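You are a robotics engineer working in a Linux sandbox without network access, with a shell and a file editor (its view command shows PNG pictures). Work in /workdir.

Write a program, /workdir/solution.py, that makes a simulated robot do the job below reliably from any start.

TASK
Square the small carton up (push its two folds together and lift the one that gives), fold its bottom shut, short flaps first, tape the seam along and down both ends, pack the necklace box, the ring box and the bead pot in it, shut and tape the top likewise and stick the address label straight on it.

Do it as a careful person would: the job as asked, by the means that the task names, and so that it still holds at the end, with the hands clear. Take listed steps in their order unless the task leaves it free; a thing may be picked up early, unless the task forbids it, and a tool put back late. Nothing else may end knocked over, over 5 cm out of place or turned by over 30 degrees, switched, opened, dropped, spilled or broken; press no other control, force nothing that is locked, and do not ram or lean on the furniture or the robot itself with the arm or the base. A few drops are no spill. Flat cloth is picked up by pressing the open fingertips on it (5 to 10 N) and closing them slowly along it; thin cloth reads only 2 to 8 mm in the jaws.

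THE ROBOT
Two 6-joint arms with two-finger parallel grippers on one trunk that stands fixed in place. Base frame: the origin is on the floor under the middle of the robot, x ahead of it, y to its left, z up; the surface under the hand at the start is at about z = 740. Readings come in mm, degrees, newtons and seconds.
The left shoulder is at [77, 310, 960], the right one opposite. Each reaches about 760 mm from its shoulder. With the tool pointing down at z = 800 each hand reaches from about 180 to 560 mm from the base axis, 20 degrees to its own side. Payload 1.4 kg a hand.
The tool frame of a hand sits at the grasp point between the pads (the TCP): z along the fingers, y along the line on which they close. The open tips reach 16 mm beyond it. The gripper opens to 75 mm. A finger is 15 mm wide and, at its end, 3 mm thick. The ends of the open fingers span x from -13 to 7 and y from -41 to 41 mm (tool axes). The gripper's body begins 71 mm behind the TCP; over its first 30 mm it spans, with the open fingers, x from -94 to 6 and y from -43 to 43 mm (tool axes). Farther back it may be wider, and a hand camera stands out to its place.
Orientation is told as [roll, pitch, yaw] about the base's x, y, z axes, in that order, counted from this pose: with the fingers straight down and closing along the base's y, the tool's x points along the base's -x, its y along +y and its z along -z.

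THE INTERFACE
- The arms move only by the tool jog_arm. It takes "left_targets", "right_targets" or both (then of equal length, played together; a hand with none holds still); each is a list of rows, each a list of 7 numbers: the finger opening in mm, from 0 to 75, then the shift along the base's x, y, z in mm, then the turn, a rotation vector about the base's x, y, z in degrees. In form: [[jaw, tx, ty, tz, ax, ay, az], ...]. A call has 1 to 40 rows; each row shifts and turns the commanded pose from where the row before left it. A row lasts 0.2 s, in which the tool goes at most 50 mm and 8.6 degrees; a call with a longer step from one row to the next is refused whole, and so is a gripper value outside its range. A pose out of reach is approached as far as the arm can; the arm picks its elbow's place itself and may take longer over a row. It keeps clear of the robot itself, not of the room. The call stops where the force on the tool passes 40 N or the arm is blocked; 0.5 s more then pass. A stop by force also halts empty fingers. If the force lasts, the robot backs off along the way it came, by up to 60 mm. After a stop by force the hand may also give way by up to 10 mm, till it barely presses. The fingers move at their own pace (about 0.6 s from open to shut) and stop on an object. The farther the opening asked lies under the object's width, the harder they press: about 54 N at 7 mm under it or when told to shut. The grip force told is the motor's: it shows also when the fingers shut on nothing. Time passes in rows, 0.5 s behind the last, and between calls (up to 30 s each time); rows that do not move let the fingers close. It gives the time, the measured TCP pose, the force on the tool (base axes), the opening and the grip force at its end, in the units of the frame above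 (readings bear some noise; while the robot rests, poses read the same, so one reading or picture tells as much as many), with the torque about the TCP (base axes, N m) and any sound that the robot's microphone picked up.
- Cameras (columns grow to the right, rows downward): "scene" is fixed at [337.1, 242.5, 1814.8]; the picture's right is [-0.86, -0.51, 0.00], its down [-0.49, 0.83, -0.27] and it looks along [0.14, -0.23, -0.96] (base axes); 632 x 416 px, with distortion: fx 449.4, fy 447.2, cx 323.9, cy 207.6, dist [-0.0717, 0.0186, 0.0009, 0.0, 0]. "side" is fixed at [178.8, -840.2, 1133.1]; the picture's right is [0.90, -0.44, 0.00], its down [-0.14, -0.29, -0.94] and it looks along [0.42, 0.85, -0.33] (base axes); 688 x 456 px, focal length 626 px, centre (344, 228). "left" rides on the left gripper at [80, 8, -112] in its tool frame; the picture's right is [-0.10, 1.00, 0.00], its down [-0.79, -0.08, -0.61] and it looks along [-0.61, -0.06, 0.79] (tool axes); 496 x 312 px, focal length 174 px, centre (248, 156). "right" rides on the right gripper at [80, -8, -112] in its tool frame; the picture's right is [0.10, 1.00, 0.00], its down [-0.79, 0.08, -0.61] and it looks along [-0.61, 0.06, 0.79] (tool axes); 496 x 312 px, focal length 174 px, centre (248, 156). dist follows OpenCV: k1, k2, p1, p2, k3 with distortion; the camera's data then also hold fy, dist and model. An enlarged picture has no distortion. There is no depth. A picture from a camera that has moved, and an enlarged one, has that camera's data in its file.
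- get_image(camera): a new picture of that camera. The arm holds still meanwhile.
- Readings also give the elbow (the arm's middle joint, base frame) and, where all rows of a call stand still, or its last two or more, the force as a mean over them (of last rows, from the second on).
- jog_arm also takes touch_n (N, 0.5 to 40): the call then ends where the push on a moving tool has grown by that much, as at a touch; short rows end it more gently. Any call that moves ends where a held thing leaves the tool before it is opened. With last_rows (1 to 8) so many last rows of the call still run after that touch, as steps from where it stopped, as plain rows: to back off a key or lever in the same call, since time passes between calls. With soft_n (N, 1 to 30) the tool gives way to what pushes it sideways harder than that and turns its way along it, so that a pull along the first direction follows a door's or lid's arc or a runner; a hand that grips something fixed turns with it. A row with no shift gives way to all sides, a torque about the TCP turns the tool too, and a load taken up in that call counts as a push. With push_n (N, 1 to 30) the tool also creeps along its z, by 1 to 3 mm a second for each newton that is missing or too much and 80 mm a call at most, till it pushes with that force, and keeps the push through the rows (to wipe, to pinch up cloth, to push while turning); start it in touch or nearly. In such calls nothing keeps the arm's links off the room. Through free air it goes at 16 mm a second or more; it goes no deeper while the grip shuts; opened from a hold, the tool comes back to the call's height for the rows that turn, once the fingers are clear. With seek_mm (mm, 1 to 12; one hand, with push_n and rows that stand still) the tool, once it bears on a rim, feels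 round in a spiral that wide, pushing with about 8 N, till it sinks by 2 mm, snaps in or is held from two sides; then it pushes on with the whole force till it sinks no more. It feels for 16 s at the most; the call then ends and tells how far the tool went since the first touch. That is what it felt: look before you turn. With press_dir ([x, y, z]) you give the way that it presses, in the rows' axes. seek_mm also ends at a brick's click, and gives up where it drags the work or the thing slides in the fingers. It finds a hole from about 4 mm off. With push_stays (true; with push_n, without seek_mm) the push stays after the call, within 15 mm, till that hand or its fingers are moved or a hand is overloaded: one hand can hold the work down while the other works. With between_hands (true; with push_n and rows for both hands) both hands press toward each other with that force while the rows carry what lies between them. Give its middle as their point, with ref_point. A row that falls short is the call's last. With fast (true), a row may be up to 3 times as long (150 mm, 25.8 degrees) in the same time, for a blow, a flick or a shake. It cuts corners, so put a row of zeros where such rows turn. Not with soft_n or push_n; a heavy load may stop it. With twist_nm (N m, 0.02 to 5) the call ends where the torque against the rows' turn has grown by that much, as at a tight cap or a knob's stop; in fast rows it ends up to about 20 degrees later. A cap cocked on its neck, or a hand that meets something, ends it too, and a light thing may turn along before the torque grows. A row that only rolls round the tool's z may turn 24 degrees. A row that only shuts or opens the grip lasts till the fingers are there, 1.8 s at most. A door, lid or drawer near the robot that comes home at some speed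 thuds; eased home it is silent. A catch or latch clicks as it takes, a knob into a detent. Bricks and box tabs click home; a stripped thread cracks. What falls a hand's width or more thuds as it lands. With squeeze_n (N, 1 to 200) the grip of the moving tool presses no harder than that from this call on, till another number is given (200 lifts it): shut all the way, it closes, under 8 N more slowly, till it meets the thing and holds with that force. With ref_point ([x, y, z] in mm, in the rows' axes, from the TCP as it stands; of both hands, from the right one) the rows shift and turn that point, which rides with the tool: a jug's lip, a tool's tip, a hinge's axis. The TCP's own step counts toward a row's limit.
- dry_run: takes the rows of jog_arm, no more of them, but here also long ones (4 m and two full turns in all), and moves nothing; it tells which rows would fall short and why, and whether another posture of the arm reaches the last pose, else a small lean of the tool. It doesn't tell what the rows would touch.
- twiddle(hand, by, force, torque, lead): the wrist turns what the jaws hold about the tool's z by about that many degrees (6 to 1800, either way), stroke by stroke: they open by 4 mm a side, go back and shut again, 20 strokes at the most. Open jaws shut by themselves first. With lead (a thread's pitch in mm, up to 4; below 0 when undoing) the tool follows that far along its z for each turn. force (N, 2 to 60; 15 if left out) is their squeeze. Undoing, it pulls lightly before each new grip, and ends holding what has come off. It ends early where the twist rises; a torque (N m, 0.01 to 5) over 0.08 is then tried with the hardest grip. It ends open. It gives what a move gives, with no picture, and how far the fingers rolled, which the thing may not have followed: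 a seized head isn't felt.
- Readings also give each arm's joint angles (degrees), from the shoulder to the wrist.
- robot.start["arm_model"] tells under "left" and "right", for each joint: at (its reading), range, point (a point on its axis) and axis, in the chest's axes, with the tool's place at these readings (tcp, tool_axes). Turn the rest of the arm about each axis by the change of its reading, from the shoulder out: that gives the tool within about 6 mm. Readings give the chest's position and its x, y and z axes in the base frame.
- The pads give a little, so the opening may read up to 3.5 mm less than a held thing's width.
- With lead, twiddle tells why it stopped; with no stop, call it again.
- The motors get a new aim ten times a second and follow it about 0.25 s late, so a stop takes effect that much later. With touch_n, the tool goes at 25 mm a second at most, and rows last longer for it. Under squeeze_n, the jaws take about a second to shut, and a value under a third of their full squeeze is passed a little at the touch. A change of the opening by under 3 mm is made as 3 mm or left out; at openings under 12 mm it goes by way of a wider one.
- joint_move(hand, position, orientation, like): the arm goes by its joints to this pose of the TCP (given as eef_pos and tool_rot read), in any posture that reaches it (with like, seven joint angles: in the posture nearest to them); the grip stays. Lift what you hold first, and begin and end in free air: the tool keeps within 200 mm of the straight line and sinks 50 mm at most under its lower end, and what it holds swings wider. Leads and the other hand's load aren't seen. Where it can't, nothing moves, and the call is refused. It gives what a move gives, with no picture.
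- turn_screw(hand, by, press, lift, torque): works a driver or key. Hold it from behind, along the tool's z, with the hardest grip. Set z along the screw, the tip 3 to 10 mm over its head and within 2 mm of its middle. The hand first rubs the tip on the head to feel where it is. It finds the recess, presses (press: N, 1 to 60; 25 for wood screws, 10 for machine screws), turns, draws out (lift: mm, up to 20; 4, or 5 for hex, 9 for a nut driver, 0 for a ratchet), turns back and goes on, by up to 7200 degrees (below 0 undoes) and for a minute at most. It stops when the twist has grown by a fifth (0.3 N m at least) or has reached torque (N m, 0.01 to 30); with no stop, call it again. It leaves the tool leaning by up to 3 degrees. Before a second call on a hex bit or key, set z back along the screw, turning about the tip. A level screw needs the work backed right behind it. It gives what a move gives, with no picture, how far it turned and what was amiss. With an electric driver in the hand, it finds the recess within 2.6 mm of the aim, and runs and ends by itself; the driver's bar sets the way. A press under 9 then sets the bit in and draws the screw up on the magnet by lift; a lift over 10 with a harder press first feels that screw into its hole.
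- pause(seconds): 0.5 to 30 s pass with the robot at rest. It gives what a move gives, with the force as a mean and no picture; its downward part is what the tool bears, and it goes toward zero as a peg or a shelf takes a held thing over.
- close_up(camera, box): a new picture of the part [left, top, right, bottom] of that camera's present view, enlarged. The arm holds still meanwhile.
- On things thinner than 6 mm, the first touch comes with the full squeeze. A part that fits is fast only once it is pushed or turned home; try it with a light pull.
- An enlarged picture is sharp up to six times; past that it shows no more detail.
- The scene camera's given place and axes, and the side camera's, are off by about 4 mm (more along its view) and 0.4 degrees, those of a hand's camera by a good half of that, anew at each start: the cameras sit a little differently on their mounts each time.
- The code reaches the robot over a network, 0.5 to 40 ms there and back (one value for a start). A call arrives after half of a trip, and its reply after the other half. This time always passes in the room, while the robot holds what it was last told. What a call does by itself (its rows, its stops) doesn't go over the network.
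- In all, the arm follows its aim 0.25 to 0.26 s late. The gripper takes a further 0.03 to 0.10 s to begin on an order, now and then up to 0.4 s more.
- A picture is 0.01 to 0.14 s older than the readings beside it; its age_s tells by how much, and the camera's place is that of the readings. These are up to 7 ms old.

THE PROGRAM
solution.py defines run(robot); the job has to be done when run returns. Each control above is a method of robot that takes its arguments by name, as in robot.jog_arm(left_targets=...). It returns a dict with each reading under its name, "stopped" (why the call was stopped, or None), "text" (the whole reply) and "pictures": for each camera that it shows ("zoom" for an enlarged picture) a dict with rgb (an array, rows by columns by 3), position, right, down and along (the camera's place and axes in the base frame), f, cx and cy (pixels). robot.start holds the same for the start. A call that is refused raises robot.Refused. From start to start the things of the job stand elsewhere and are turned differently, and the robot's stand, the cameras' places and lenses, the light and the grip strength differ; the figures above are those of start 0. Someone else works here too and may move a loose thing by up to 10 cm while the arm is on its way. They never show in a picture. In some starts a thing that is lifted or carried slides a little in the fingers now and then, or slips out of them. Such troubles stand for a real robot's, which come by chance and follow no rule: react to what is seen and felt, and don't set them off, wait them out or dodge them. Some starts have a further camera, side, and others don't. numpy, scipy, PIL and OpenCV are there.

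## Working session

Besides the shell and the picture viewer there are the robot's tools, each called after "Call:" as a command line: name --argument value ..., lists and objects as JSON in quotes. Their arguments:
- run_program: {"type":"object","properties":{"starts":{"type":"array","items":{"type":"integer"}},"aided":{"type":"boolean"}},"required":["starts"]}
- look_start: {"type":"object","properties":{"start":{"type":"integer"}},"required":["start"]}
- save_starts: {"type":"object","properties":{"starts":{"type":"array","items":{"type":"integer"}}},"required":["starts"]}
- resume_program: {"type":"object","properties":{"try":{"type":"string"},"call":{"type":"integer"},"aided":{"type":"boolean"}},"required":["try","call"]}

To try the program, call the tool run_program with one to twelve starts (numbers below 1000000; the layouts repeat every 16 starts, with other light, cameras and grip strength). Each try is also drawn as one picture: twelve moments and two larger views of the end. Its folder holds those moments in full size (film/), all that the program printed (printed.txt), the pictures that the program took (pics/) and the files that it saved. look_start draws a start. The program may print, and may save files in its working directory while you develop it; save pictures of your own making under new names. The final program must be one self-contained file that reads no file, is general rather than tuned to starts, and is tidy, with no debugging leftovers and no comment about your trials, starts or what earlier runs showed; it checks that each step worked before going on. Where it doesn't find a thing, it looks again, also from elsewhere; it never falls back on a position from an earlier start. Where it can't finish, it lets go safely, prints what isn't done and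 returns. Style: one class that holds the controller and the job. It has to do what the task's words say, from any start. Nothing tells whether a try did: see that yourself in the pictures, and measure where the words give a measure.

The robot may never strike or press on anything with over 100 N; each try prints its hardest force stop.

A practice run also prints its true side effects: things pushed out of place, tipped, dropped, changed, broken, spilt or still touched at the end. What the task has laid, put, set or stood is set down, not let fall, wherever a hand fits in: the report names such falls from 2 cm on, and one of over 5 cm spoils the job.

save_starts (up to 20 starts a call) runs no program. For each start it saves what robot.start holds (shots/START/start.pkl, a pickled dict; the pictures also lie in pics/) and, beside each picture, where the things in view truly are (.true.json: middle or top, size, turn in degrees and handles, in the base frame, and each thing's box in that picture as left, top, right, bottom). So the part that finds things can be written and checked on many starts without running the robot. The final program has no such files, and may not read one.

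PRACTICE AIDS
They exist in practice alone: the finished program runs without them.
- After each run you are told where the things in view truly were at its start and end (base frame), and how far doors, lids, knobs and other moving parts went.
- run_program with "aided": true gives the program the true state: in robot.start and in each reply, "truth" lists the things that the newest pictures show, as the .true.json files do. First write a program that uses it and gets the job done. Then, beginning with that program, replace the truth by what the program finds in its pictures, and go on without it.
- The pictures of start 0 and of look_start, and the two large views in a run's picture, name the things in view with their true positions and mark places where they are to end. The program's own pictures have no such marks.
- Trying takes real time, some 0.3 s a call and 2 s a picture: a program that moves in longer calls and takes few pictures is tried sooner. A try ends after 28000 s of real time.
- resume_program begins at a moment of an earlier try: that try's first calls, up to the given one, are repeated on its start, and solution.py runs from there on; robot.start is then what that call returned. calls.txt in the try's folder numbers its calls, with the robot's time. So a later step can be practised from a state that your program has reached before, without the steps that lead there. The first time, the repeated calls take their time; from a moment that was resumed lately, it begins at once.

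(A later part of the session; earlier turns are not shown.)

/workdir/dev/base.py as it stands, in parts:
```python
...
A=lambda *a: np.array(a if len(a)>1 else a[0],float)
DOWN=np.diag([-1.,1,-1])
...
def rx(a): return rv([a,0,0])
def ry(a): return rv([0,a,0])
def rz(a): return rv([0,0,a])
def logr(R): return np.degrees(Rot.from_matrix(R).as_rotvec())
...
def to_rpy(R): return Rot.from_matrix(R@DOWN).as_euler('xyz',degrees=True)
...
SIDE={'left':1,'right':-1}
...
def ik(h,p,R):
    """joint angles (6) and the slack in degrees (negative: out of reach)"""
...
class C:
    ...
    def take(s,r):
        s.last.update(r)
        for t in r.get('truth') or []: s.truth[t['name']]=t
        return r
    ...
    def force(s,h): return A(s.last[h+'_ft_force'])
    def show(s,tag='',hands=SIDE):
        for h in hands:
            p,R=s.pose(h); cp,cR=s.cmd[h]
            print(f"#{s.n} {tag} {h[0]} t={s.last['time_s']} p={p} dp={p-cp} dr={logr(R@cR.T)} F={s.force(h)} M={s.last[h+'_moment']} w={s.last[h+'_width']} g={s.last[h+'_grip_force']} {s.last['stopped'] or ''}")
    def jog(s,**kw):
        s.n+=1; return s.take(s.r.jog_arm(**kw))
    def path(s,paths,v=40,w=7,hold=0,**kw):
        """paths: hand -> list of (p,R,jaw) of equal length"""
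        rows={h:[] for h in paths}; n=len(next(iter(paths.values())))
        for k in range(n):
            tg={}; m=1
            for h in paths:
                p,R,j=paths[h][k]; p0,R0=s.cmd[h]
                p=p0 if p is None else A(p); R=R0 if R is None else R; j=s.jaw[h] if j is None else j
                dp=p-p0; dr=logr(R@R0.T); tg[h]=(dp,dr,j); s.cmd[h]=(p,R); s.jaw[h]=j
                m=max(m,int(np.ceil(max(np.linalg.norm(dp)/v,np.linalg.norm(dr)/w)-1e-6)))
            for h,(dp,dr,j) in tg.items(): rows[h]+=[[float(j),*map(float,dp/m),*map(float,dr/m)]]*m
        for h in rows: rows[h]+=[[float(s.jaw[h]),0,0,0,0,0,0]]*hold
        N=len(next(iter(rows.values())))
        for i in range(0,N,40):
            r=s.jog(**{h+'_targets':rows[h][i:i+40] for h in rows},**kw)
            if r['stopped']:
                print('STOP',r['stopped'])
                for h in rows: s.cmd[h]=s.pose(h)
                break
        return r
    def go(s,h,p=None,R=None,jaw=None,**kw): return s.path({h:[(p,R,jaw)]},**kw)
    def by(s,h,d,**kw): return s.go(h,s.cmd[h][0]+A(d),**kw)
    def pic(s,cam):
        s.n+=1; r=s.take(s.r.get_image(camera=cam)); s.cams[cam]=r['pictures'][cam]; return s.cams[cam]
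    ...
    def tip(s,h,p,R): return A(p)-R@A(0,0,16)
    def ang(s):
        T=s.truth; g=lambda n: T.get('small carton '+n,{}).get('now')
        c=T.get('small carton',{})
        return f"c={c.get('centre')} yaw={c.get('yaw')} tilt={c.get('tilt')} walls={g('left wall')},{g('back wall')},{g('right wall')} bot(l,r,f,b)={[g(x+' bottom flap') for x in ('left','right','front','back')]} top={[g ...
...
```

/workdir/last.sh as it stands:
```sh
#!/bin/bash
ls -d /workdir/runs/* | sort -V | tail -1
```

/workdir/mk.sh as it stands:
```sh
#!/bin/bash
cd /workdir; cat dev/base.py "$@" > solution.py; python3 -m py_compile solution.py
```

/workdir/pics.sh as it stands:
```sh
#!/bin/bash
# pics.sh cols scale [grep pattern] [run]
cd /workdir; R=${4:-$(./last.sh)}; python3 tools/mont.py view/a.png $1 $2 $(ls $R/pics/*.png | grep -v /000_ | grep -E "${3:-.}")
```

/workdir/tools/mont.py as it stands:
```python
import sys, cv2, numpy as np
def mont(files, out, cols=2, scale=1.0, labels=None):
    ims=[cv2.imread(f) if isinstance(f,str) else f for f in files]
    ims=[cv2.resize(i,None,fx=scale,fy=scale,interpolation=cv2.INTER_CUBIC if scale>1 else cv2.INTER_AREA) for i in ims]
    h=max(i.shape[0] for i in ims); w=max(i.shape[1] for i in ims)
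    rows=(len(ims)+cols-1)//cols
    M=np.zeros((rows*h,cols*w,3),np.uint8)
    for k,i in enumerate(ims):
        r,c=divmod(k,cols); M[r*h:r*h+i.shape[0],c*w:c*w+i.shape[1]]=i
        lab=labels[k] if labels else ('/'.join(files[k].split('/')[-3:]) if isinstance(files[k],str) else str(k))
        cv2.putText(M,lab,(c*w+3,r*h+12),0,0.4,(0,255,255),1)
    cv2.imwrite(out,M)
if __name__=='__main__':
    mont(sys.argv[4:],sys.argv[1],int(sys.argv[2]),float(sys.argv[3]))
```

View /workdir/view/a.png

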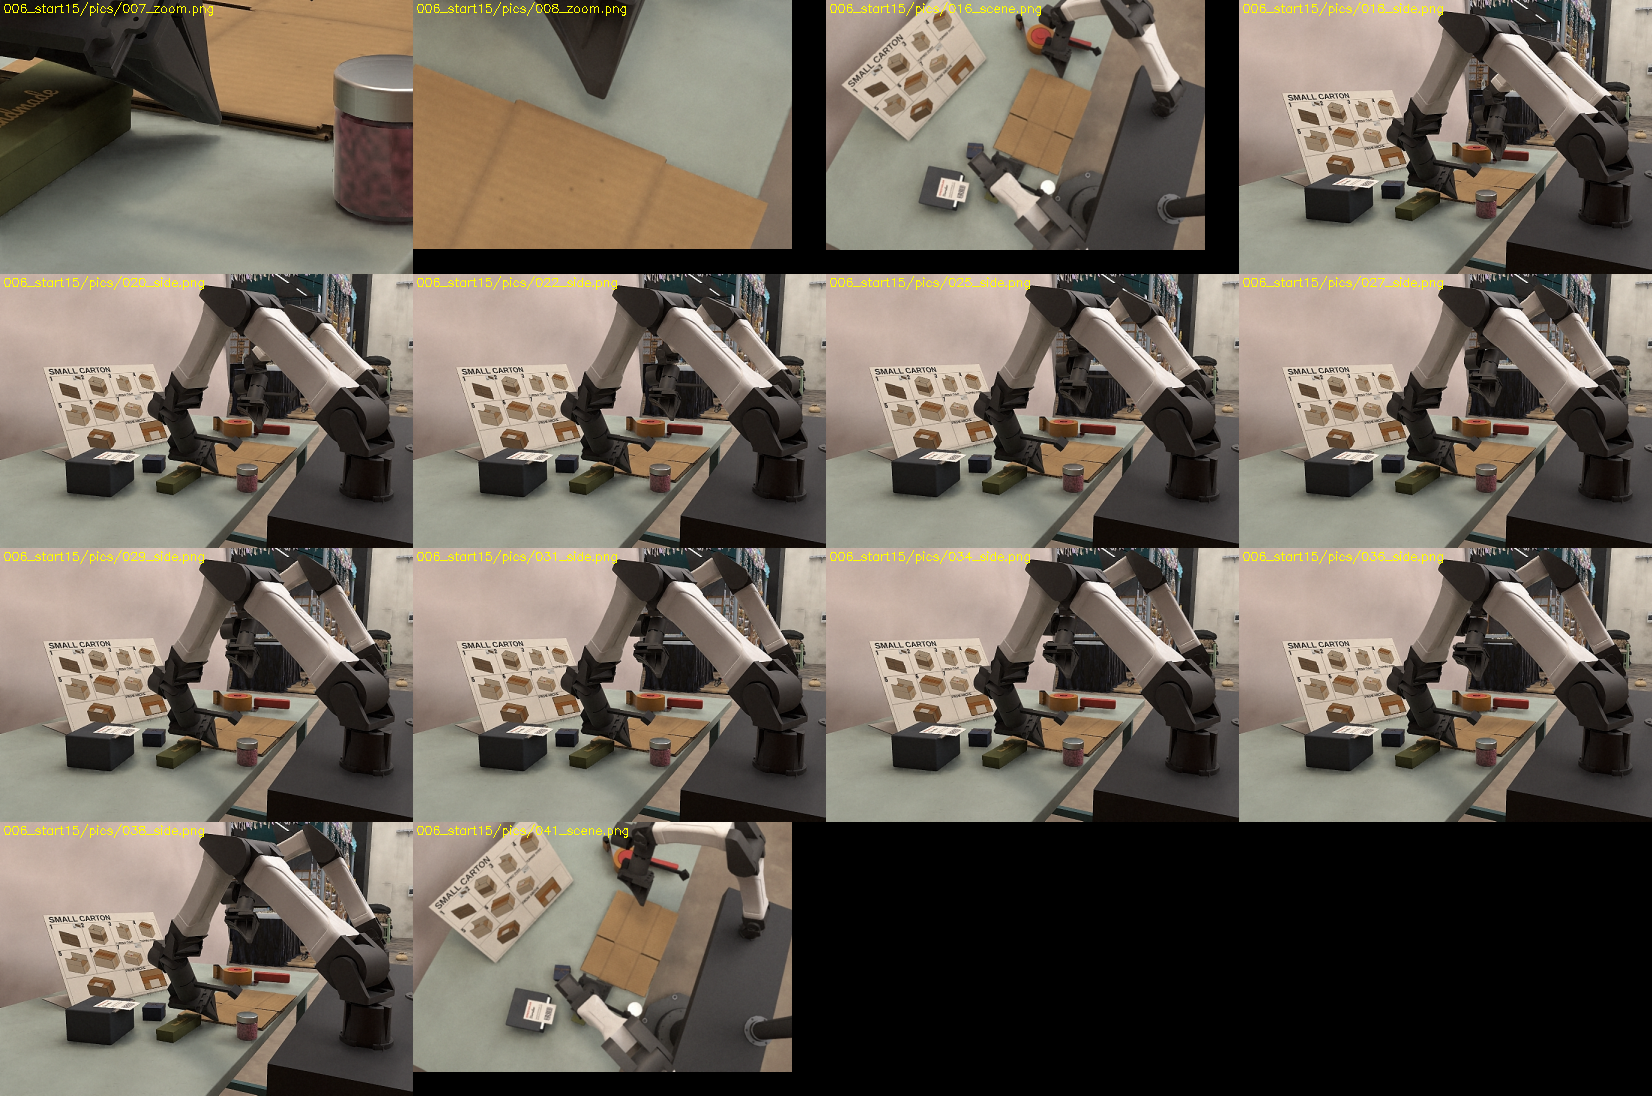

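```bash
cd /workdir; head -16 $(./last.sh)/printed.txt | cut -c1-330
```

```text
#1 above l t=3.8 p=[418.1  29.8 780.4] dp=[ 0.7 -2.4  3.1] dr=[ 0.1 -0.4  0.1] F=[-0.3 -0.2  1.3] M=[0.06, 0.06, -0.07] w=0.0 g=40.2 
#1 above r t=3.8 p=[ 406.2 -356.1  779.8] dp=[2.4 0.9 1.7] dr=[-0.5 -0.4  0.3] F=[ 0.  -0.1  1. ] M=[-0.01, 0.01, -0.01] w=0.0 g=40.2 
#2 touch l t=5.4 p=[417.8  31.4 767.8] dp=[0. 0. 0.] dr=[0. 0. 0.] F=[ 1.   0.1 -0.9] M=[-0.01, -0.01, 0.0] w=0.0 g=40.5 stopped in row 6 (left hand): the force on the tool changed by as much as was asked; the commanded pose now lies on the row's line, as far along as the tool got
time_s: 5.4 stopped in row 6 (left hand): the force on the tool changed by as much as was asked; the commanded pose now lies on the row's line, as far along as the tool got tip [417.5  21.1 755.5]
#3 up l t=6.2 p=[415.6  31.8 765.8] dp=[-2.2  0.4 -3. ] dr=[ 0.1  0.2 -0. ] F=[ 0.9 -0.6  0. ] M=[0.01, -0.03, -0.02] w=0.0 g=40.1 
#4 touch r t=7.3 p=[ 405.6 -356.6  777. ] dp=[0. 0. 0.] dr=[0. 0. 0.] F=[ 1.  -1.  -1.1] M=[-0.02, 0.0, 0.03] w=0.0 g=39.6 stopped in row 3 (right hand): the force on the tool changed by as much as was asked; the commanded pose now lies on the row's line, as far along as the tool got
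time_s: 7.3 stopped in row 3 (right hand): the force on the tool changed by as much as was asked; the commanded pose now lies on the row's line, as far along as the tool got tip [ 405.9 -347.5  763.8]
#5 up r t=8.1 p=[ 405.5 -356.9  777.4] dp=[-0.1 -0.3 -0.6] dr=[ 0.   0.1 -0.1] F=[ 0.   0.3 -0.5] M=[0.0, -0.05, 0.0] w=0.0 g=40.1 
#8 L in l t=9.1 p=[415.2  19.  768.6] dp=[-2.1  0.6 -0.2] dr=[ 0.   0.2 -0.1] F=[-1.   0.7  1.3] M=[-0.01, 0.01, -0.01] w=0.0 g=40.1 
#9 R in l t=9.9 p=[415.2  19.  768.7] dp=[-2.1  0.6 -0.1] dr=[-0.1  0.2 -0.2] F=[-1.1  0.4 -0.3] M=[-0.01, 0.0, -0.02] w=0.0 g=40.2 
#9 R in r t=9.9 p=[ 405.7 -354.5  777.2] dp=[-0.  -1.9 -0.8] dr=[-0.1  0.1 -0.1] F=[ 1.5 -1.4 -0.7] M=[0.04, 0.01, -0.01] w=0.0 g=39.6 
#10 R in l t=10.6 p=[415.3  19.  768.7] dp=[-2.   0.6 -0.1] dr=[-0.1  0.2 -0.2] F=[0.1 0.8 0.6] M=[0.01, 0.01, -0.04] w=0.0 g=40.4 
#10 R in r t=10.6 p=[ 404.9 -350.5  777.5] dp=[-1.  -1.9 -0.5] dr=[-0.1  0.2 -0. ] F=[ 2.5 -1.6 -1.3] M=[-0.03, 0.0, 0.02] w=0.0 g=39.9 
#11 R in l t=11.4 p=[415.3  19.  768.6] dp=[-2.   0.6 -0.2] dr=[-0.1  0.2 -0.2] F=[-0.8  1.2  0.2] M=[0.01, 0.0, 0.01] w=0.0 g=40.4 
#11 R in r t=11.4 p=[ 404.8 -346.1  777.2] dp=[-1.2 -1.5 -0.8] dr=[-0.2  0.3 -0. ] F=[ 2.4 -1.  -0.7] M=[-0.03, 0.02, 0.07] w=0.0 g=40.2 
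#12 R in l t=12.1 p=[415.3  19.  768.6] dp=[-2.   0.6 -0.2] dr=[-0.1  0.2 -0.2] F=[-0.7 -0.1  0.5] M=[-0.02, 0.04, -0.06] w=0.0 g=39.8 
```

```bash
cd /workdir; python3 - <<'EOF'
s=open('dev/base.py').read()
s=s.replace("SIDE={","_log=open('log.txt','w')\ndef log(*a): print(*a,file=_log,flush=True)\nSIDE={",1)
s=s.replace('''print(f"#{s.n} {tag} {h[0]} t={s.last['time_s']} p={p} dp={p-cp} dr={logr(R@cR.T)} F={s.force(h)} M={s.last[h+'_moment']} w={s.last[h+'_width']} g={s.last[h+'_grip_force']} {s.last['stopped'] or ''}")''',
'''log(f"#{s.n} {tag} {h[0]} tip={p+R@A(0,0,16)} dp={p-cp} dr={np.linalg.norm(logr(R@cR.T)):.1f} F={s.force(h)} w={s.last[h+'_width']} {(s.last['stopped'] or '')[:70]}")''').replace("print('STOP'","log('STOP'")
open('dev/base.py','w').write(s)
EOF
cat > dev/e3.py <<'EOF'
def run(robot):
    c=C(robot); t=c.truth['small carton']; o=A(t['centre']); Q=rz(t['yaw']+90); ex=Q@A(0,-1,0); Z=A(0,0,1); o[2]=740
    RL=Q@rx(-35)@DOWN; RR=Q@rx(35)@DOWN
    a=o-ex*115; b=o+ex*255
    c.path({'left':[(c.tip('left',a+Z*160,RL),RL,0),(c.tip('left',a+Z*9,RL),RL,0)],'right':[(c.tip('right',b+Z*160,RR),RR,0),(c.tip('right',b+Z*9,RR),RR,0)]}); c.show('above')
    for k in range(7):
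        c.path({h:[(c.cmd[h][0]-Z*3,None,None)] for h in SIDE},hold=2); c.show('dn')
    c.path({h:[(c.cmd[h][0]+Z*9,None,None)] for h in SIDE},hold=2); c.show('up')
    c.by('left',ex*13,v=8); c.show('L in',['left'])
    for k in range(5):
        c.by('right',-ex*4,v=4); c.show('R in'); 
    c.pic('scene'); log(c.ang())
    p0=c.cmd['right'][0]
    for th in (8,16,30,45,60,75,90,100,110):
        s,co=np.sin(np.radians(th)),np.cos(np.radians(th))
        c.go('right',p0+ex*140*(co-1)+Z*140*(s-0.035),v=8); c.show(f'th{th}'); c.pic('side'); log(c.ang())
    c.by('right',ex*80+Z*30,v=10); c.pic('side'); log(c.ang())
    c.r.pause(seconds=5); c.pic('scene'); log(c.ang())
EOF
./mk.sh dev/e3.py
```

```text
(no output)
```

Call:
run_program --starts '[2]' --aided true

```text
start 2: the program ran to its end; ended at 37 s after 38 calls; force stops 0; side effects: none; picture: runs/007_start2/film.png
truly, at the start (base frame, mm): small carton middle [438.0, -122.0, 742.0], turned -90.0 degrees; necklace box middle [497.0, 101.0, 753.0], turned 110.0 degrees; small carton inside top [394.0, -122.0, 813.0], turned -90.0 degrees; ring box middle [560.0, 265.0, 758.0], turned 19.0 degrees; bead pot middle [370.0, 194.0, 767.0], turned -110.0 degrees; address label middle [660.0, 131.0, 815.0], turned -120.0 degrees; small carton left bottom flap middle [356.0, -91.0, 748.0], turned to 0.0 degrees (shut 90.0, open 0.0); small carton front bottom flap middle [352.0, -122.0, 742.0], turned to 0.0 degrees (shut 90.0, open 0.0); small carton left wall middle [439.0, -92.0, 748.0], turned to 2.0 degrees (shut 90.0, open 0.0); small carton back bottom flap middle [351.0, -261.0, 751.0], turned to 0.0 degrees (shut 90.0, open 0.0); small carton right bottom flap middle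 [355.0, -292.0, 744.0], turned to -0.0 degrees (shut 90.0, open 0.0); small carton back wall middle [437.0, -262.0, 751.0], turned to 178.0 degrees (shut 90.0, open 0.0); small carton left top flap middle [521.0, -93.0, 748.0], turned to 0.0 degrees (shut 90.0, open 0.0); small carton right wall middle [437.0, -293.0, 744.0], turned to 2.0 degrees (shut 90.0, open 0.0); small carton front top flap middle [525.0, -123.0, 742.0], turned to 0.0 degrees (shut 90.0, open 0.0); small carton back top flap middle [524.0, -263.0, 751.0], turned to 0.0 degrees (shut 90.0, open 0.0)
truly, at the end (base frame, mm): small carton middle [438.0, -122.0, 742.0], turned -90.0 degrees; necklace box middle [497.0, 101.0, 753.0], turned 110.0 degrees; small carton inside top [394.0, -122.0, 813.0], turned -90.0 degrees; ring box middle [560.0, 265.0, 758.0], turned 19.0 degrees; bead pot middle [370.0, 194.0, 767.0], turned -110.0 degrees; address label middle [660.0, 131.0, 815.0], turned -120.0 degrees; small carton left wall middle [439.0, -92.0, 748.0], turned to 2.0 degrees (shut 90.0, open 0.0); small carton left bottom flap middle [356.0, -91.0, 748.0], turned to 0.0 degrees (shut 90.0, open 0.0); small carton left top flap middle [521.0, -93.0, 748.0], turned to 0.0 degrees (shut 90.0, open 0.0); small carton front bottom flap middle [352.0, -122.0, 742.0], turned to 0.0 degrees (shut 90.0, open 0.0); small carton front top flap middle [525.0, -123.0, 742.0], turned to 0.0 degrees (shut 90.0, open 0.0); small carton back wall middle [437.0, -262.0, 751.0], turned to 178.0 degrees (shut 90.0, open 0.0); small carton right wall middle [437.0, -293.0, 744.0], turned to 2.0 degrees (shut 90.0, open 0.0); small carton back bottom flap middle [351.0, -261.0, 751.0], turned to 0.0 degrees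 (shut 90.0, open 0.0); small carton back top flap middle [524.0, -263.0, 751.0], turned to 0.0 degrees (shut 90.0, open 0.0); small carton right bottom flap middle [355.0, -292.0, 744.0], turned to -0.0 degrees (shut 90.0, open 0.0)
truly, parts that move: small carton left bottom flap turns from 90 (shut) to 0 (open) degrees: 0 at the start, 0 to 0 on the way, 0 at the end; small carton front bottom flap turns from 90 (shut) to 0 (open) degrees: 0 at the start, 0 to 0 on the way, 0 at the end; small carton left wall turns from 90 (shut) to 0 (open) degrees: 2 at the start, 2 to 2 on the way, 2 at the end; small carton back bottom flap turns from 90 (shut) to 0 (open) degrees: 0 at the start, 0 to 0 on the way, 0 at the end; small carton right bottom flap turns from 90 (shut) to 0 (open) degrees: -0 at the start, -0 to -0 on the way, -0 at the end; small carton back wall turns from 90 (shut) to 0 (open) degrees: 178 at the start, 178 to 178 on the way, 178 at the end; small carton left top flap turns from 90 (shut) to 0 (open) degrees: 0 at the start, 0 to 0 on the way, 0 at the end; small carton right wall turns from 90 (shut) to 0 (open) degrees: 2 at the start, 2 to 2 on the way, 2 at the end
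```

```bash
cd /workdir; ls $(./last.sh); cut -c1-130 $(./last.sh)/log.txt; ./pics.sh 4 0.6
```

```text
calls.txt
film
film.png
log.txt
pics
printed.txt
solution.py
#1 above l tip=[437.4  -5.4 900.6] dp=[ -0.6   1.5 151.6] dr=0.2 F=[-2.5  1.2 -1. ] w=0.0 
#1 above r tip=[ 435.2 -368.1  901.2] dp=[ -2.8   9.2 152.4] dr=1.2 F=[-4.8  3.7 -1.6] w=0.0 
#2 dn l tip=[438.6  -5.8 900.1] dp=[  0.5   1.2 154.1] dr=0.2 F=[-1.   0.  -0.7] w=0.0 
#2 dn r tip=[ 435.1 -368.2  900.1] dp=[ -2.9   9.1 154.3] dr=1.2 F=[ 0.2 -0.4 -0.3] w=0.0 
#3 dn l tip=[439.8  -6.6 899.1] dp=[  1.7   0.4 156.1] dr=0.5 F=[0.  0.1 0.7] w=0.0 
#3 dn r tip=[ 434.4 -368.8  897.9] dp=[ -3.6   8.5 155.1] dr=1.2 F=[0.2 0.1 1.5] w=0.0 
#4 dn l tip=[439.6  -6.6 895.1] dp=[  1.5   0.4 155.1] dr=0.3 F=[ 0.6 -0.4  0.2] w=0.0 
#4 dn r tip=[ 434.7 -369.   894.3] dp=[ -3.3   8.3 154.5] dr=1.1 F=[ 0.8  0.6 -0.5] w=0.0 
#5 dn l tip=[439.4  -6.6 891.2] dp=[  1.3   0.4 154.2] dr=0.3 F=[1.1 1.5 0.4] w=0.0 
#5 dn r tip=[ 434.  -369.3  890. ] dp=[ -4.    8.  153.2] dr=1.1 F=[-0.2  0.5  0.6] w=0.0 
#6 dn l tip=[439.2  -6.8 888.8] dp=[  1.1   0.2 154.8] dr=0.3 F=[-0.1 -0.3 -0.3] w=0.0 
#6 dn r tip=[ 434.9 -369.4  888. ] dp=[ -3.1   7.9 154.2] dr=1.2 F=[ 0.6 -0.4 -0.1] w=0.0 
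#7 dn l tip=[439.4  -6.8 885.8] dp=[  1.3   0.2 154.8] dr=0.3 F=[-0.5 -0.7  0. ] w=0.0 
#7 dn r tip=[ 435.  -369.4  885.3] dp=[ -3.    7.9 154.5] dr=1.2 F=[-0.7 -0.2 -0.7] w=0.0 
#8 dn l tip=[439.3  -7.2 883.1] dp=[  1.2  -0.2 155.1] dr=0.4 F=[ 0.  -0.5  0.5] w=0.0 
#8 dn r tip=[ 435.  -369.8  882.1] dp=[ -3.    7.5 154.3] dr=1.1 F=[ 1.4 -0.3  0.5] w=0.0 
#9 up l tip=[438.7  -6.7 886. ] dp=[  0.7   0.3 149. ] dr=0.2 F=[ 0.   0.5 -1. ] w=0.0 
#9 up r tip=[ 434.9 -370.1  887. ] dp=[ -3.1   7.2 150.2] dr=1.1 F=[-0.6  0.6 -0.1] w=0.0 
#10 L in l tip=[438.9 -20.  890.2] dp=[  0.8   0.1 153.1] dr=0.5 F=[-1.1  0.5 -0.3] w=0.0 
#11 R in l tip=[438.9 -19.9 890.3] dp=[  0.8   0.2 153.2] dr=0.5 F=[-1.4  1.2 -0.5] w=0.0 
#11 R in r tip=[ 433.4 -367.2  884.5] dp=[ -4.4   6.  147.6] dr=1.0 F=[ 2.8 -1.1  0.2] w=0.0 
#12 R in l tip=[438.9 -19.9 890.3] dp=[  0.8   0.2 153.2] dr=0.5 F=[-1.   1.1 -0.3] w=0.0 
#12 R in r tip=[ 433.6 -363.5  884.7] dp=[ -4.2   5.7 147.8] dr=1.1 F=[ 1.8 -0.9  0.3] w=0.0 
#13 R in l tip=[438.9 -19.9 890.3] dp=[  0.8   0.2 153.2] dr=0.5 F=[-0.9 -0.1  0.2] w=0.0 
#13 R in r tip=[ 432.5 -359.6  885. ] dp=[ -5.3   5.6 148.1] dr=1.1 F=[ 2.7 -2.1  0.8] w=0.0 
#14 R in l tip=[438.9 -19.9 890.3] dp=[  0.8   0.2 153.2] dr=0.5 F=[-0.5  0.7 -0.2] w=0.0 
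#14 R in r tip=[ 432.7 -356.   884.6] dp=[ -5.1   5.2 147.7] dr=1.1 F=[-3.4  1.8 -1.2] w=0.0 
#15 R in l tip=[438.9 -20.  890.3] dp=[  0.8   0.1 153.2] dr=0.5 F=[-0.3  1.3 -0.8] w=0.0 
#15 R in r tip=[ 433.1 -350.8  885.4] dp=[ -4.7   6.4 148.5] dr=1.1 F=[ 1.6 -1.2  0. ] w=0.0 
c=[438.0, -122.0, 742.0] yaw=-90.0 tilt=0 walls=2.0,178.0,2.0 bot(l,r,f,b)=[0.0, -0.0, 0.0, 0.0] top=[0.0, -0.0, 0.0, 0.0]
#17 th8 l tip=[438.9 -20.  890.3] dp=[  0.8   0.1 153.2] dr=0.5 F=[-1.1 -0.4 -0.3] w=0.0 
#17 th8 r tip=[ 433.1 -351.5  897.7] dp=[ -4.8   4.4 146.3] dr=1.1 F=[-2.5  0.9 -1. ] w=0.0 
c=[438.0, -122.0, 742.0] yaw=-90.0 tilt=0 walls=2.0,178.0,2.0 bot(l,r,f,b)=[0.0, -0.0, 0.0, 0.0] top=[0.0, -0.0, 0.0, 0.0]
#19 th16 l tip=[438.9 -20.  890.3] dp=[  0.8   0.1 153.2] dr=0.5 F=[-0.7 -0.2 -0.6] w=0.0 
#19 th16 r tip=[ 433.5 -347.   915. ] dp=[ -4.4   4.9 144.5] dr=1.2 F=[-0.6  1.1 -0.8] w=0.0 
c=[438.0, -122.0, 742.0] yaw=-90.0 tilt=0 walls=2.0,178.0,2.0 bot(l,r,f,b)=[0.0, -0.0, 0.0, 0.0] top=[0.0, -0.0, 0.0, 0.0]
#21 th30 l tip=[438.9 -20.  890.3] dp=[  0.8   0.1 153.2] dr=0.5 F=[-2.6 -0.6  0.6] w=0.0 
#21 th30 r tip=[ 432.7 -343.4  923.1] dp=[ -5.4  -4.9 121.2] dr=1.4 F=[ 1.4 -1.3  1.6] w=0.0 
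c=[438.0, -122.0, 742.0] yaw=-90.0 tilt=0 walls=2.0,178.0,2.0 bot(l,r,f,b)=[0.0, -0.0, 0.0, 0.0] top=[0.0, -0.0, 0.0, 0.0]
#23 th45 l tip=[438.9 -20.1 890.3] dp=[  0.8   0.  153.2] dr=0.5 F=[-1.   0.1  0.1] w=0.0 
#23 th45 r tip=[ 432.9 -332.5  932.9] dp=[ -5.2 -16.2 102. ] dr=1.3 F=[ 3.6 -2.1  0.1] w=0.0 
c=[438.0, -122.0, 742.0] yaw=-90.0 tilt=0 walls=2.0,178.0,2.0 bot(l,r,f,b)=[0.0, -0.0, 0.0, 0.0] top=[0.0, -0.0, 0.0, 0.0]
#25 th60 l tip=[439.  -20.1 890.3] dp=[  0.9   0.  153.2] dr=0.5 F=[-0.3 -0.7 -0.4] w=0.0 
#25 th60 r tip=[ 430.5 -303.9  954.3] dp=[ -7.7 -16.6 101.2] dr=1.6 F=[-1.9  0.9 -0.3] w=0.0 
c=[438.0, -122.0, 742.0] yaw=-90.0 tilt=0 walls=2.0,178.0,2.0 bot(l,r,f,b)=[0.0, -0.0, 0.0, 0.0] top=[0.0, -0.0, 0.0, 0.0]
#27 th75 l tip=[439.  -20.  890.3] dp=[  0.9   0.1 153.2] dr=0.5 F=[-0.4  0.1 -0.1] w=0.0 
#27 th75 r tip=[ 429.8 -268.7  968.8] dp=[ -8.3 -15.2 101.7] dr=1.3 F=[-3.9  1.7 -1.3] w=0.0 
c=[438.0, -122.0, 742.0] yaw=-90.0 tilt=0 walls=2.0,178.0,2.0 bot(l,r,f,b)=[0.0, -0.0, 0.0, 0.0] top=[0.0, -0.0, 0.0, 0.0]
#29 th90 l tip=[439.  -20.1 890.3] dp=[  0.9   0.  153.2] dr=0.5 F=[-1.2  1.   0.6] w=0.0 
#29 th90 r tip=[ 432.2 -234.6  973.9] dp=[ -5.9 -17.3 102. ] dr=1.5 F=[ 0.9 -0.2  0. ] w=0.0 
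c=[438.0, -122.0, 742.0] yaw=-90.0 tilt=0 walls=2.0,178.0,2.0 bot(l,r,f,b)=[0.0, -0.0, 0.0, 0.0] top=[0.0, -0.0, 0.0, 0.0]
#31 th100 l tip=[439.  -20.2 890.3] dp=[  0.9  -0.1 153.2] dr=0.5 F=[-0.6  0.4  0. ] w=0.0 
#31 th100 r tip=[ 432.4 -209.4  971.9] dp=[ -5.7 -16.3 102.1] dr=1.6 F=[-0.5 -1.2 -0.2] w=0.0 
c=[438.0, -122.0, 742.0] yaw=-90.0 tilt=0 walls=2.0,178.0,2.0 bot(l,r,f,b)=[0.0, -0.0, 0.0, 0.0] top=[0.0, -0.0, 0.0, 0.0]
#33 th110 l tip=[439.  -20.2 890.2] dp=[  0.9  -0.1 153.1] dr=0.5 F=[-0.3  0.9  0.1] w=0.0 
#33 th110 r tip=[ 432.7 -186.1  966. ] dp=[ -5.4 -16.7 102.5] dr=1.5 F=[ 0.7 -0.6 -0.1] w=0.0 
c=[438.0, -122.0, 742.0] yaw=-90.0 tilt=0 walls=2.0,178.0,2.0 bot(l,r,f,b)=[0.0, -0.0, 0.0, 0.0] top=[0.0, -0.0, 0.0, 0.0]
c=[438.0, -122.0, 742.0] yaw=-90.0 tilt=0 walls=2.0,178.0,2.0 bot(l,r,f,b)=[0.0, -0.0, 0.0, 0.0] top=[0.0, -0.0, 0.0, 0.0]
c=[438.0, -122.0, 742.0] yaw=-90.0 tilt=0 walls=2.0,178.0,2.0 bot(l,r,f,b)=[0.0, -0.0, 0.0, 0.0] top=[0.0, -0.0, 0.0, 0.0]
```

View /workdir/view/a.png

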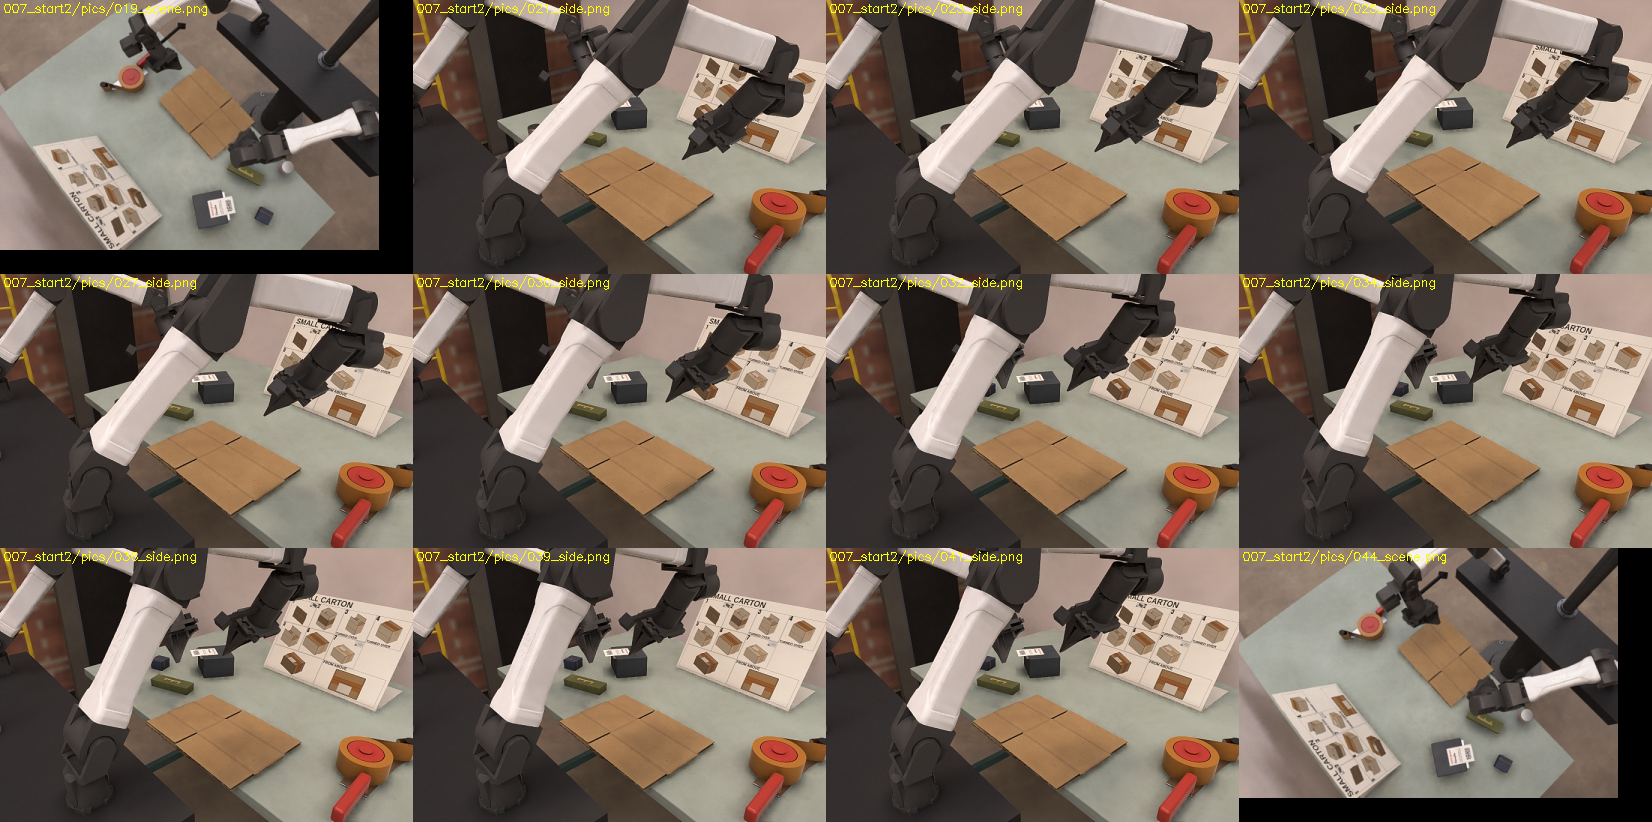

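```bash
cd /workdir; python3 - <<'EOF'
s=open('dev/base.py').read()
s=s.replace("""s.n+=1; return s.take(s.r.jog_arm(**kw))""","""s.n+=1; r=s.take(s.r.jog_arm(**kw))
        s.notes=[l for l in r['text'].split('\\n') if not l.startswith(('time_s','left_','right_','chest','truth')) and 'joints allow' not in l]
        for l in s.notes: log('   !',l[:260])
        return r""")
s=s.replace("dp=p-p0; dr=logr(R@R0.T);","""q,sl=ik(h,p,R)
                if sl<1: log('   IK',h,p,to_rpy(R),q,round(sl,1))
                dp=p-p0; dr=logr(R@R0.T);""")
open('dev/base.py','w').write(s)
EOF
python3 - <<'EOF'
exec(open('/workdir/dev/base.py').read())
for f in (0,20,30):
  R=ry(-f)@rx(35)@DOWN
  for p in ([438,-377,900],[438,-377,750],[438,-230,880]): print(f,p,*ik('right',A(p)-R[:,2]*16,R))
EOF
cd /workdir; sed -i 's/RL=Q@rx(-35)@DOWN; RR=Q@rx(35)@DOWN/RL=Q@ry(-10)@rx(-35)@DOWN; RR=Q@ry(-25)@rx(35)@DOWN/' dev/e3.py; ./mk.sh dev/e3.py
```

```text
0 [438, -377, 900] [-23.3  51.6  52.9  91.   58.2 -27.7] -2.9577377902593014
0 [438, -377, 750] [-23.3  62.2  68.1  65.2  58.2 -27.7] 22.81479923294944
0 [438, -230, 880] [-4.7 38.3 80.1 64.8 55.1 -5.7] 23.177414506437756
20 [438, -377, 900] [-26.2  33.1  82.6  64.5  50.3 -32.7] 23.461782900618104
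20 [438, -377, 750] [-26.2  47.6  95.2  37.4  50.3 -32.7] 48.331866455093554
20 [438, -230, 880] [ -5.4  21.6 105.3  36.8  53.3  -6.3] 51.208656002080446
30 [438, -377, 900] [-28.   26.   94.5  52.1  45.7 -34.6] 35.912375077600274
30 [438, -377, 750] [-28.   42.8 106.1  23.6  45.7 -34.6] 43.675144615526314
30 [438, -230, 880] [ -5.8  14.8 116.8  22.2  52.3  -6.3] 50.27229294746023
```

Call:
run_program --starts '[2]' --aided true

```text
start 2: the program ran to its end; ended at 39 s after 38 calls; force stops 0; side effects: none; picture: runs/008_start2/film.png
truly, at the start (base frame, mm): small carton middle [438.0, -122.0, 742.0], turned -90.0 degrees; necklace box middle [497.0, 101.0, 753.0], turned 110.0 degrees; small carton inside top [394.0, -122.0, 813.0], turned -90.0 degrees; ring box middle [560.0, 265.0, 758.0], turned 19.0 degrees; bead pot middle [370.0, 194.0, 767.0], turned -110.0 degrees; address label middle [660.0, 131.0, 815.0], turned -120.0 degrees; small carton left bottom flap middle [356.0, -91.0, 748.0], turned to 0.0 degrees (shut 90.0, open 0.0); small carton front bottom flap middle [352.0, -122.0, 742.0], turned to 0.0 degrees (shut 90.0, open 0.0); small carton left wall middle [439.0, -92.0, 748.0], turned to 2.0 degrees (shut 90.0, open 0.0); small carton back bottom flap middle [351.0, -261.0, 751.0], turned to 0.0 degrees (shut 90.0, open 0.0); small carton right bottom flap middle [355.0, -292.0, 744.0], turned to -0.0 degrees (shut 90.0, open 0.0); small carton back wall middle [437.0, -262.0, 751.0], turned to 178.0 degrees (shut 90.0, open 0.0); small carton left top flap middle [521.0, -93.0, 748.0], turned to 0.0 degrees (shut 90.0, open 0.0); small carton right wall middle [437.0, -293.0, 744.0], turned to 2.0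 degrees (shut 90.0, open 0.0); small carton front top flap middle [525.0, -123.0, 742.0], turned to 0.0 degrees (shut 90.0, open 0.0); small carton back top flap middle [524.0, -263.0, 751.0], turned to 0.0 degrees (shut 90.0, open 0.0)
truly, at the end (base frame, mm): small carton middle [486.0, -103.0, 742.0], turned -67.0 degrees; necklace box middle [497.0, 101.0, 753.0], turned 110.0 degrees; small carton inside top [444.0, -120.0, 813.0], turned -67.0 degrees; ring box middle [560.0, 265.0, 758.0], turned 19.0 degrees; bead pot middle [370.0, 194.0, 767.0], turned -110.0 degrees; address label middle [660.0, 131.0, 815.0], turned -120.0 degrees; small carton left wall middle [474.0, -75.0, 748.0], turned to 2.0 degrees (shut 90.0, open 0.0); small carton left bottom flap middle [398.0, -107.0, 748.0], turned to 0.1 degrees (shut 90.0, open 0.0); small carton left top flap middle [550.0, -44.0, 748.0], turned to 0.2 degrees (shut 90.0, open 0.0); small carton front bottom flap middle [406.0, -136.0, 742.0], turned to 0.3 degrees (shut 90.0, open 0.0); small carton front top flap middle [565.0, -70.0, 742.0], turned to 0.1 degrees (shut 90.0, open 0.0); small carton right bottom flap middle [475.0, -292.0, 744.0], turned to 0.0 degrees (shut 90.0, open 0.0); small carton back wall middle [539.0, -232.0, 751.0], turned to 178.0 degrees (shut 90.0, open 0.0); small carton back bottom flap middle [460.0, -265.0, 750.0], turned to 0.3 degrees (shut 90.0, open 0.0); red tape gun middle [549.0, -513.0, 769.0], turned 5.0 degrees; small carton back top flap middle [619.0, -199.0, 750.0], turned to 0.3 degrees (shut 90.0, open 0.0)
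truly, parts that move: small carton left bottom flap turns from 90 (shut) to 0 (open) degrees: 0 at the start, 0 to 0.2 on the way, 0.1 at the end; small carton front bottom flap turns from 90 (shut) to 0 (open) degrees: 0 at the start, -0.3 to 0.3 on the way, 0.3 at the end; small carton left wall turns from 90 (shut) to 0 (open) degrees: 2 at the start, 2 to 2 on the way, 2 at the end; small carton back bottom flap turns from 90 (shut) to 0 (open) degrees: 0 at the start, 0 to 0.5 on the way, 0.3 at the end; small carton right bottom flap turns from 90 (shut) to 0 (open) degrees: -0 at the start, -0.2 to -0 on the way, 0 at the end; small carton back wall turns from 90 (shut) to 0 (open) degrees: 178 at the start, 178 to 178 on the way, 178 at the end; small carton left top flap turns from 90 (shut) to 0 (open) degrees: 0 at the start, 0 to 0.2 on the way, 0.2 at the end; small carton right wall turns from 90 (shut) to 0 (open) degrees: 2 at the start, 2 to 2 on the way, 2 at the end
```

```bash
cd /workdir; cut -c1-100 $(./last.sh)/log.txt | sed 's/bot(.*//'; ./pics.sh 4 0.6
```

```text
#1 above l tip=[440.8  -6.6 749.1] dp=[2.8 0.4 0.1] dr=0.3 F=[-1.6  0.9  0.5] w=0.0 
#1 above r tip=[ 438.9 -375.7  753.1] dp=[0.8 1.4 4.1] dr=0.5 F=[-2.4  2.3  0.5] w=0.0 
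#2 dn l tip=[441.1  -6.8 748.8] dp=[3.  0.2 2.8] dr=0.3 F=[-0.3 -0.3 -0.4] w=0.0 
#2 dn r tip=[ 437.2 -375.7  748.2] dp=[-0.8  1.4  2.2] dr=0.2 F=[ 0.3 -0.5 -0.2] w=0.0 
#3 dn l tip=[440.6  -7.  746.3] dp=[2.5 0.  3.3] dr=0.3 F=[-0.1  0.6  1. ] w=0.0 
#3 dn r tip=[ 437.3 -376.1  745.9] dp=[-0.7  1.   2.9] dr=0.2 F=[ 0.  -0.1  1.4] w=0.0 
#4 dn l tip=[440.7  -6.9 745.1] dp=[2.6 0.1 5.1] dr=0.3 F=[-0.6  0.4  2.1] w=0.0 
#4 dn r tip=[ 437.3 -376.3  745.2] dp=[-0.7  0.8  5.2] dr=0.2 F=[-1.4  0.5  2.3] w=0.0 
#5 dn l tip=[439.9  -7.5 745.2] dp=[ 1.9 -0.5  8.2] dr=0.3 F=[-1.   1.9  2.7] w=0.0 
#5 dn r tip=[ 437.5 -376.1  744.9] dp=[-0.5  1.   7.9] dr=0.4 F=[-2.2  0.8  4.5] w=0.0 
#6 dn l tip=[439.9  -7.4 745. ] dp=[ 1.9 -0.4 11. ] dr=0.3 F=[-1.   2.   2.9] w=0.0 
#6 dn r tip=[ 437.6 -375.4  744.8] dp=[-0.5  1.6 10.7] dr=0.7 F=[-3.7 -0.4  5.7] w=0.0 
#7 dn l tip=[439.7  -7.6 744.8] dp=[ 1.7 -0.6 13.8] dr=0.3 F=[-2.7  2.5  5.3] w=0.0 
#7 dn r tip=[ 437.7 -374.8  744.7] dp=[-0.3  2.1 13.6] dr=1.0 F=[-3.4  0.   6.4] w=0.0 
#8 dn l tip=[439.7  -7.9 744.7] dp=[ 1.7 -0.8 16.6] dr=0.4 F=[-2.5  2.4  6.8] w=0.0 
#8 dn r tip=[ 437.8 -374.8  744.6] dp=[-0.3  2.1 16.5] dr=1.3 F=[-4.5  0.3  7.5] w=0.0 
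#9 up l tip=[439.7  -7.9 745.2] dp=[ 1.7 -0.8  8.1] dr=0.4 F=[-0.9  1.3  3.5] w=0.0 
#9 up r tip=[ 437.8 -374.9  745.3] dp=[-0.3  2.   8.1] dr=1.4 F=[-1.7  0.8  4. ] w=0.0 
#10 L in l tip=[441.6 -12.  745.1] dp=[3.6 7.9 8.1] dr=0.9 F=[-1.5  4.1  4.6] w=0.0 
#11 R in l tip=[440.2 -21.5 746.6] dp=[ 2.1 -1.4  9.5] dr=0.8 F=[0.  1.  0.1] w=0.0 
#11 R in r tip=[ 438.  -374.5  745.4] dp=[-0.1 -1.6  8.2] dr=1.4 F=[-1.2 -4.9  6.6] w=0.0 
#12 R in l tip=[440.4 -21.3 746.5] dp=[ 2.3 -1.2  9.4] dr=0.8 F=[-0.8  0.1  1.8] w=0.0 
#12 R in r tip=[ 437.9 -373.9  744.9] dp=[-0.3 -4.9  7.8] dr=1.6 F=[-2.1 -4.6  6.9] w=0.0 
#13 R in l tip=[440.3 -21.3 746.5] dp=[ 2.2 -1.2  9.4] dr=0.7 F=[-1.2  1.   1.5] w=0.0 
#13 R in r tip=[ 437.9 -373.6  745.2] dp=[-0.4 -8.5  8.1] dr=1.4 F=[-2.7 -4.8  6.1] w=0.0 
#14 R in l tip=[440.3 -21.3 746.4] dp=[ 2.2 -1.2  9.3] dr=0.7 F=[-1.4  1.4  0.9] w=0.0 
#14 R in r tip=[ 438.  -373.3  745.4] dp=[ -0.3 -12.    8.4] dr=1.8 F=[-2.8 -5.7  5.4] w=0.0 
#15 R in l tip=[440.3 -21.3 746.4] dp=[ 2.2 -1.2  9.3] dr=0.7 F=[-1.4  1.3  1.1] w=0.0 
#15 R in r tip=[ 439.6 -371.5  745.3] dp=[  1.3 -14.1   8.5] dr=2.1 F=[-1.4 -5.8  5.7] w=0.0 
c=[438.0, -122.0, 742.0] yaw=-90.0 tilt=0 walls=2.0,178.0,2.0 
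#17 th8 l tip=[440.3 -20.9 746.1] dp=[ 2.2 -0.8  9. ] dr=0.7 F=[-1.4  1.9  1.4] w=0.0 
#17 th8 r tip=[ 438.8 -365.   746.7] dp=[ 0.6 -9.  -4.7] dr=1.6 F=[-0.1 -2.6 -0.2] w=0.0 
c=[438.0, -121.0, 742.0] yaw=-90.0 tilt=0 walls=2.0,178.0,2.0 
#19 th16 l tip=[441.3 -20.1 745.1] dp=[ 3.2 -0.1  8.1] dr=0.7 F=[-0.9  1.3  2.3] w=0.0 
#19 th16 r tip=[ 442.8 -362.7  765. ] dp=[  4.4 -10.6  -5.5] dr=2.6 F=[ 0.4 -2.8 -0.4] w=0.0 
c=[440.0, -120.0, 747.0] yaw=-90.0 tilt=3 walls=2.0,178.0,2.0 
#21 th30 l tip=[441.3 -20.1 745. ] dp=[ 3.2 -0.1  8. ] dr=0.7 F=[-0.5  1.8  4. ] w=0.0 
#21 th30 r tip=[ 447.3 -358.5  796.6] dp=[  8.7 -19.4  -5.1] dr=4.4 F=[ 1.  -5.1 -0.9] w=0.0 
c=[446.0, -119.0, 756.0] yaw=-90.0 tilt=8 walls=2.0,178.0,2.0 
#23 th45 l tip=[441.3 -20.  745. ] dp=[3.2 0.  8. ] dr=0.7 F=[-2.2  1.8  3.7] w=0.0 
#23 th45 r tip=[ 454.2 -350.6  827. ] dp=[ 15.1 -32.9  -3.5] dr=7.9 F=[ 1.  -6.2 -0.6] w=0.0 
c=[448.0, -118.0, 765.0] yaw=-89.0 tilt=13 walls=2.0,178.0,2.0 
#25 th60 l tip=[441.5 -19.2 745.2] dp=[3.4 0.8 8.2] dr=0.6 F=[-1.6  2.5  4.5] w=0.0 
#25 th60 r tip=[ 464.3 -340.5  852.3] dp=[ 24.5 -50.8  -0.3] dr=12.4 F=[  1.6 -10.1   2.4] w=0.0 
c=[451.0, -115.0, 773.0] yaw=-87.0 tilt=18 walls=2.0,178.0,2.0 
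#27 th75 l tip=[441.7 -17.5 744.9] dp=[3.6 2.5 7.9] dr=0.8 F=[-1.3  4.4  5.1] w=0.0 
#27 th75 r tip=[ 483.1 -321.8  877.7] dp=[ 42.1 -65.1  10.8] dr=17.4 F=[  1.5 -13.    4. ] w=0.0 
c=[457.0, -109.0, 782.0] yaw=-83.0 tilt=24 walls=2.0,178.0,2.0 
#29 th90 l tip=[441.7 -15.9 745. ] dp=[3.6 4.  8. ] dr=1.2 F=[-1.   3.5  5. ] w=0.0 
#29 th90 r tip=[ 513.5 -302.2  903.8] dp=[ 70.8 -80.9  31.1] dr=24.4 F=[  3.4 -15.8   7. ] w=0.0 
c=[467.0, -103.0, 790.0] yaw=-77.0 tilt=29 walls=2.0,178.0,2.0 
#31 th100 l tip=[440.9  -9.  744.7] dp=[ 3.  10.9  7.8] dr=2.6 F=[-2.3  8.3  9.7] w=0.0 
#31 th100 r tip=[ 530.6 -281.9  916.1] dp=[ 87.  -84.6  44.8] dr=27.9 F=[  4.9 -16.8   9.8] w=0.0 
c=[472.0, -91.0, 793.0] yaw=-73.0 tilt=31 walls=2.0,178.0,2.0 
   ! stops so far: 1
   ! stopped in row 4 (right hand): the arm was blocked; the commanded pose is now the measured one
STOP stopped in row 4 (right hand): the arm was blocked; the commanded pose is now the measured one
#33 th110 l tip=[439.9  -5.4 745.4] dp=[ 2.2 14.4  8.6] dr=3.5 F=[1.2 2.4 1.8] w=0.0 stopped in row 
#33 th110 r tip=[ 565.6 -271.1  942.3] dp=[0. 0. 0.] dr=0.0 F=[-0.8  0.5  0.5] w=0.0 stopped in row 
c=[486.0, -103.0, 742.0] yaw=-67.0 tilt=0 walls=2.0,178.0,2.0 
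   ! stops so far: 1
c=[486.0, -103.0, 742.0] yaw=-67.0 tilt=0 walls=2.0,178.0,2.0 
c=[486.0, -103.0, 742.0] yaw=-67.0 tilt=0 walls=2.0,178.0,2.0 
```

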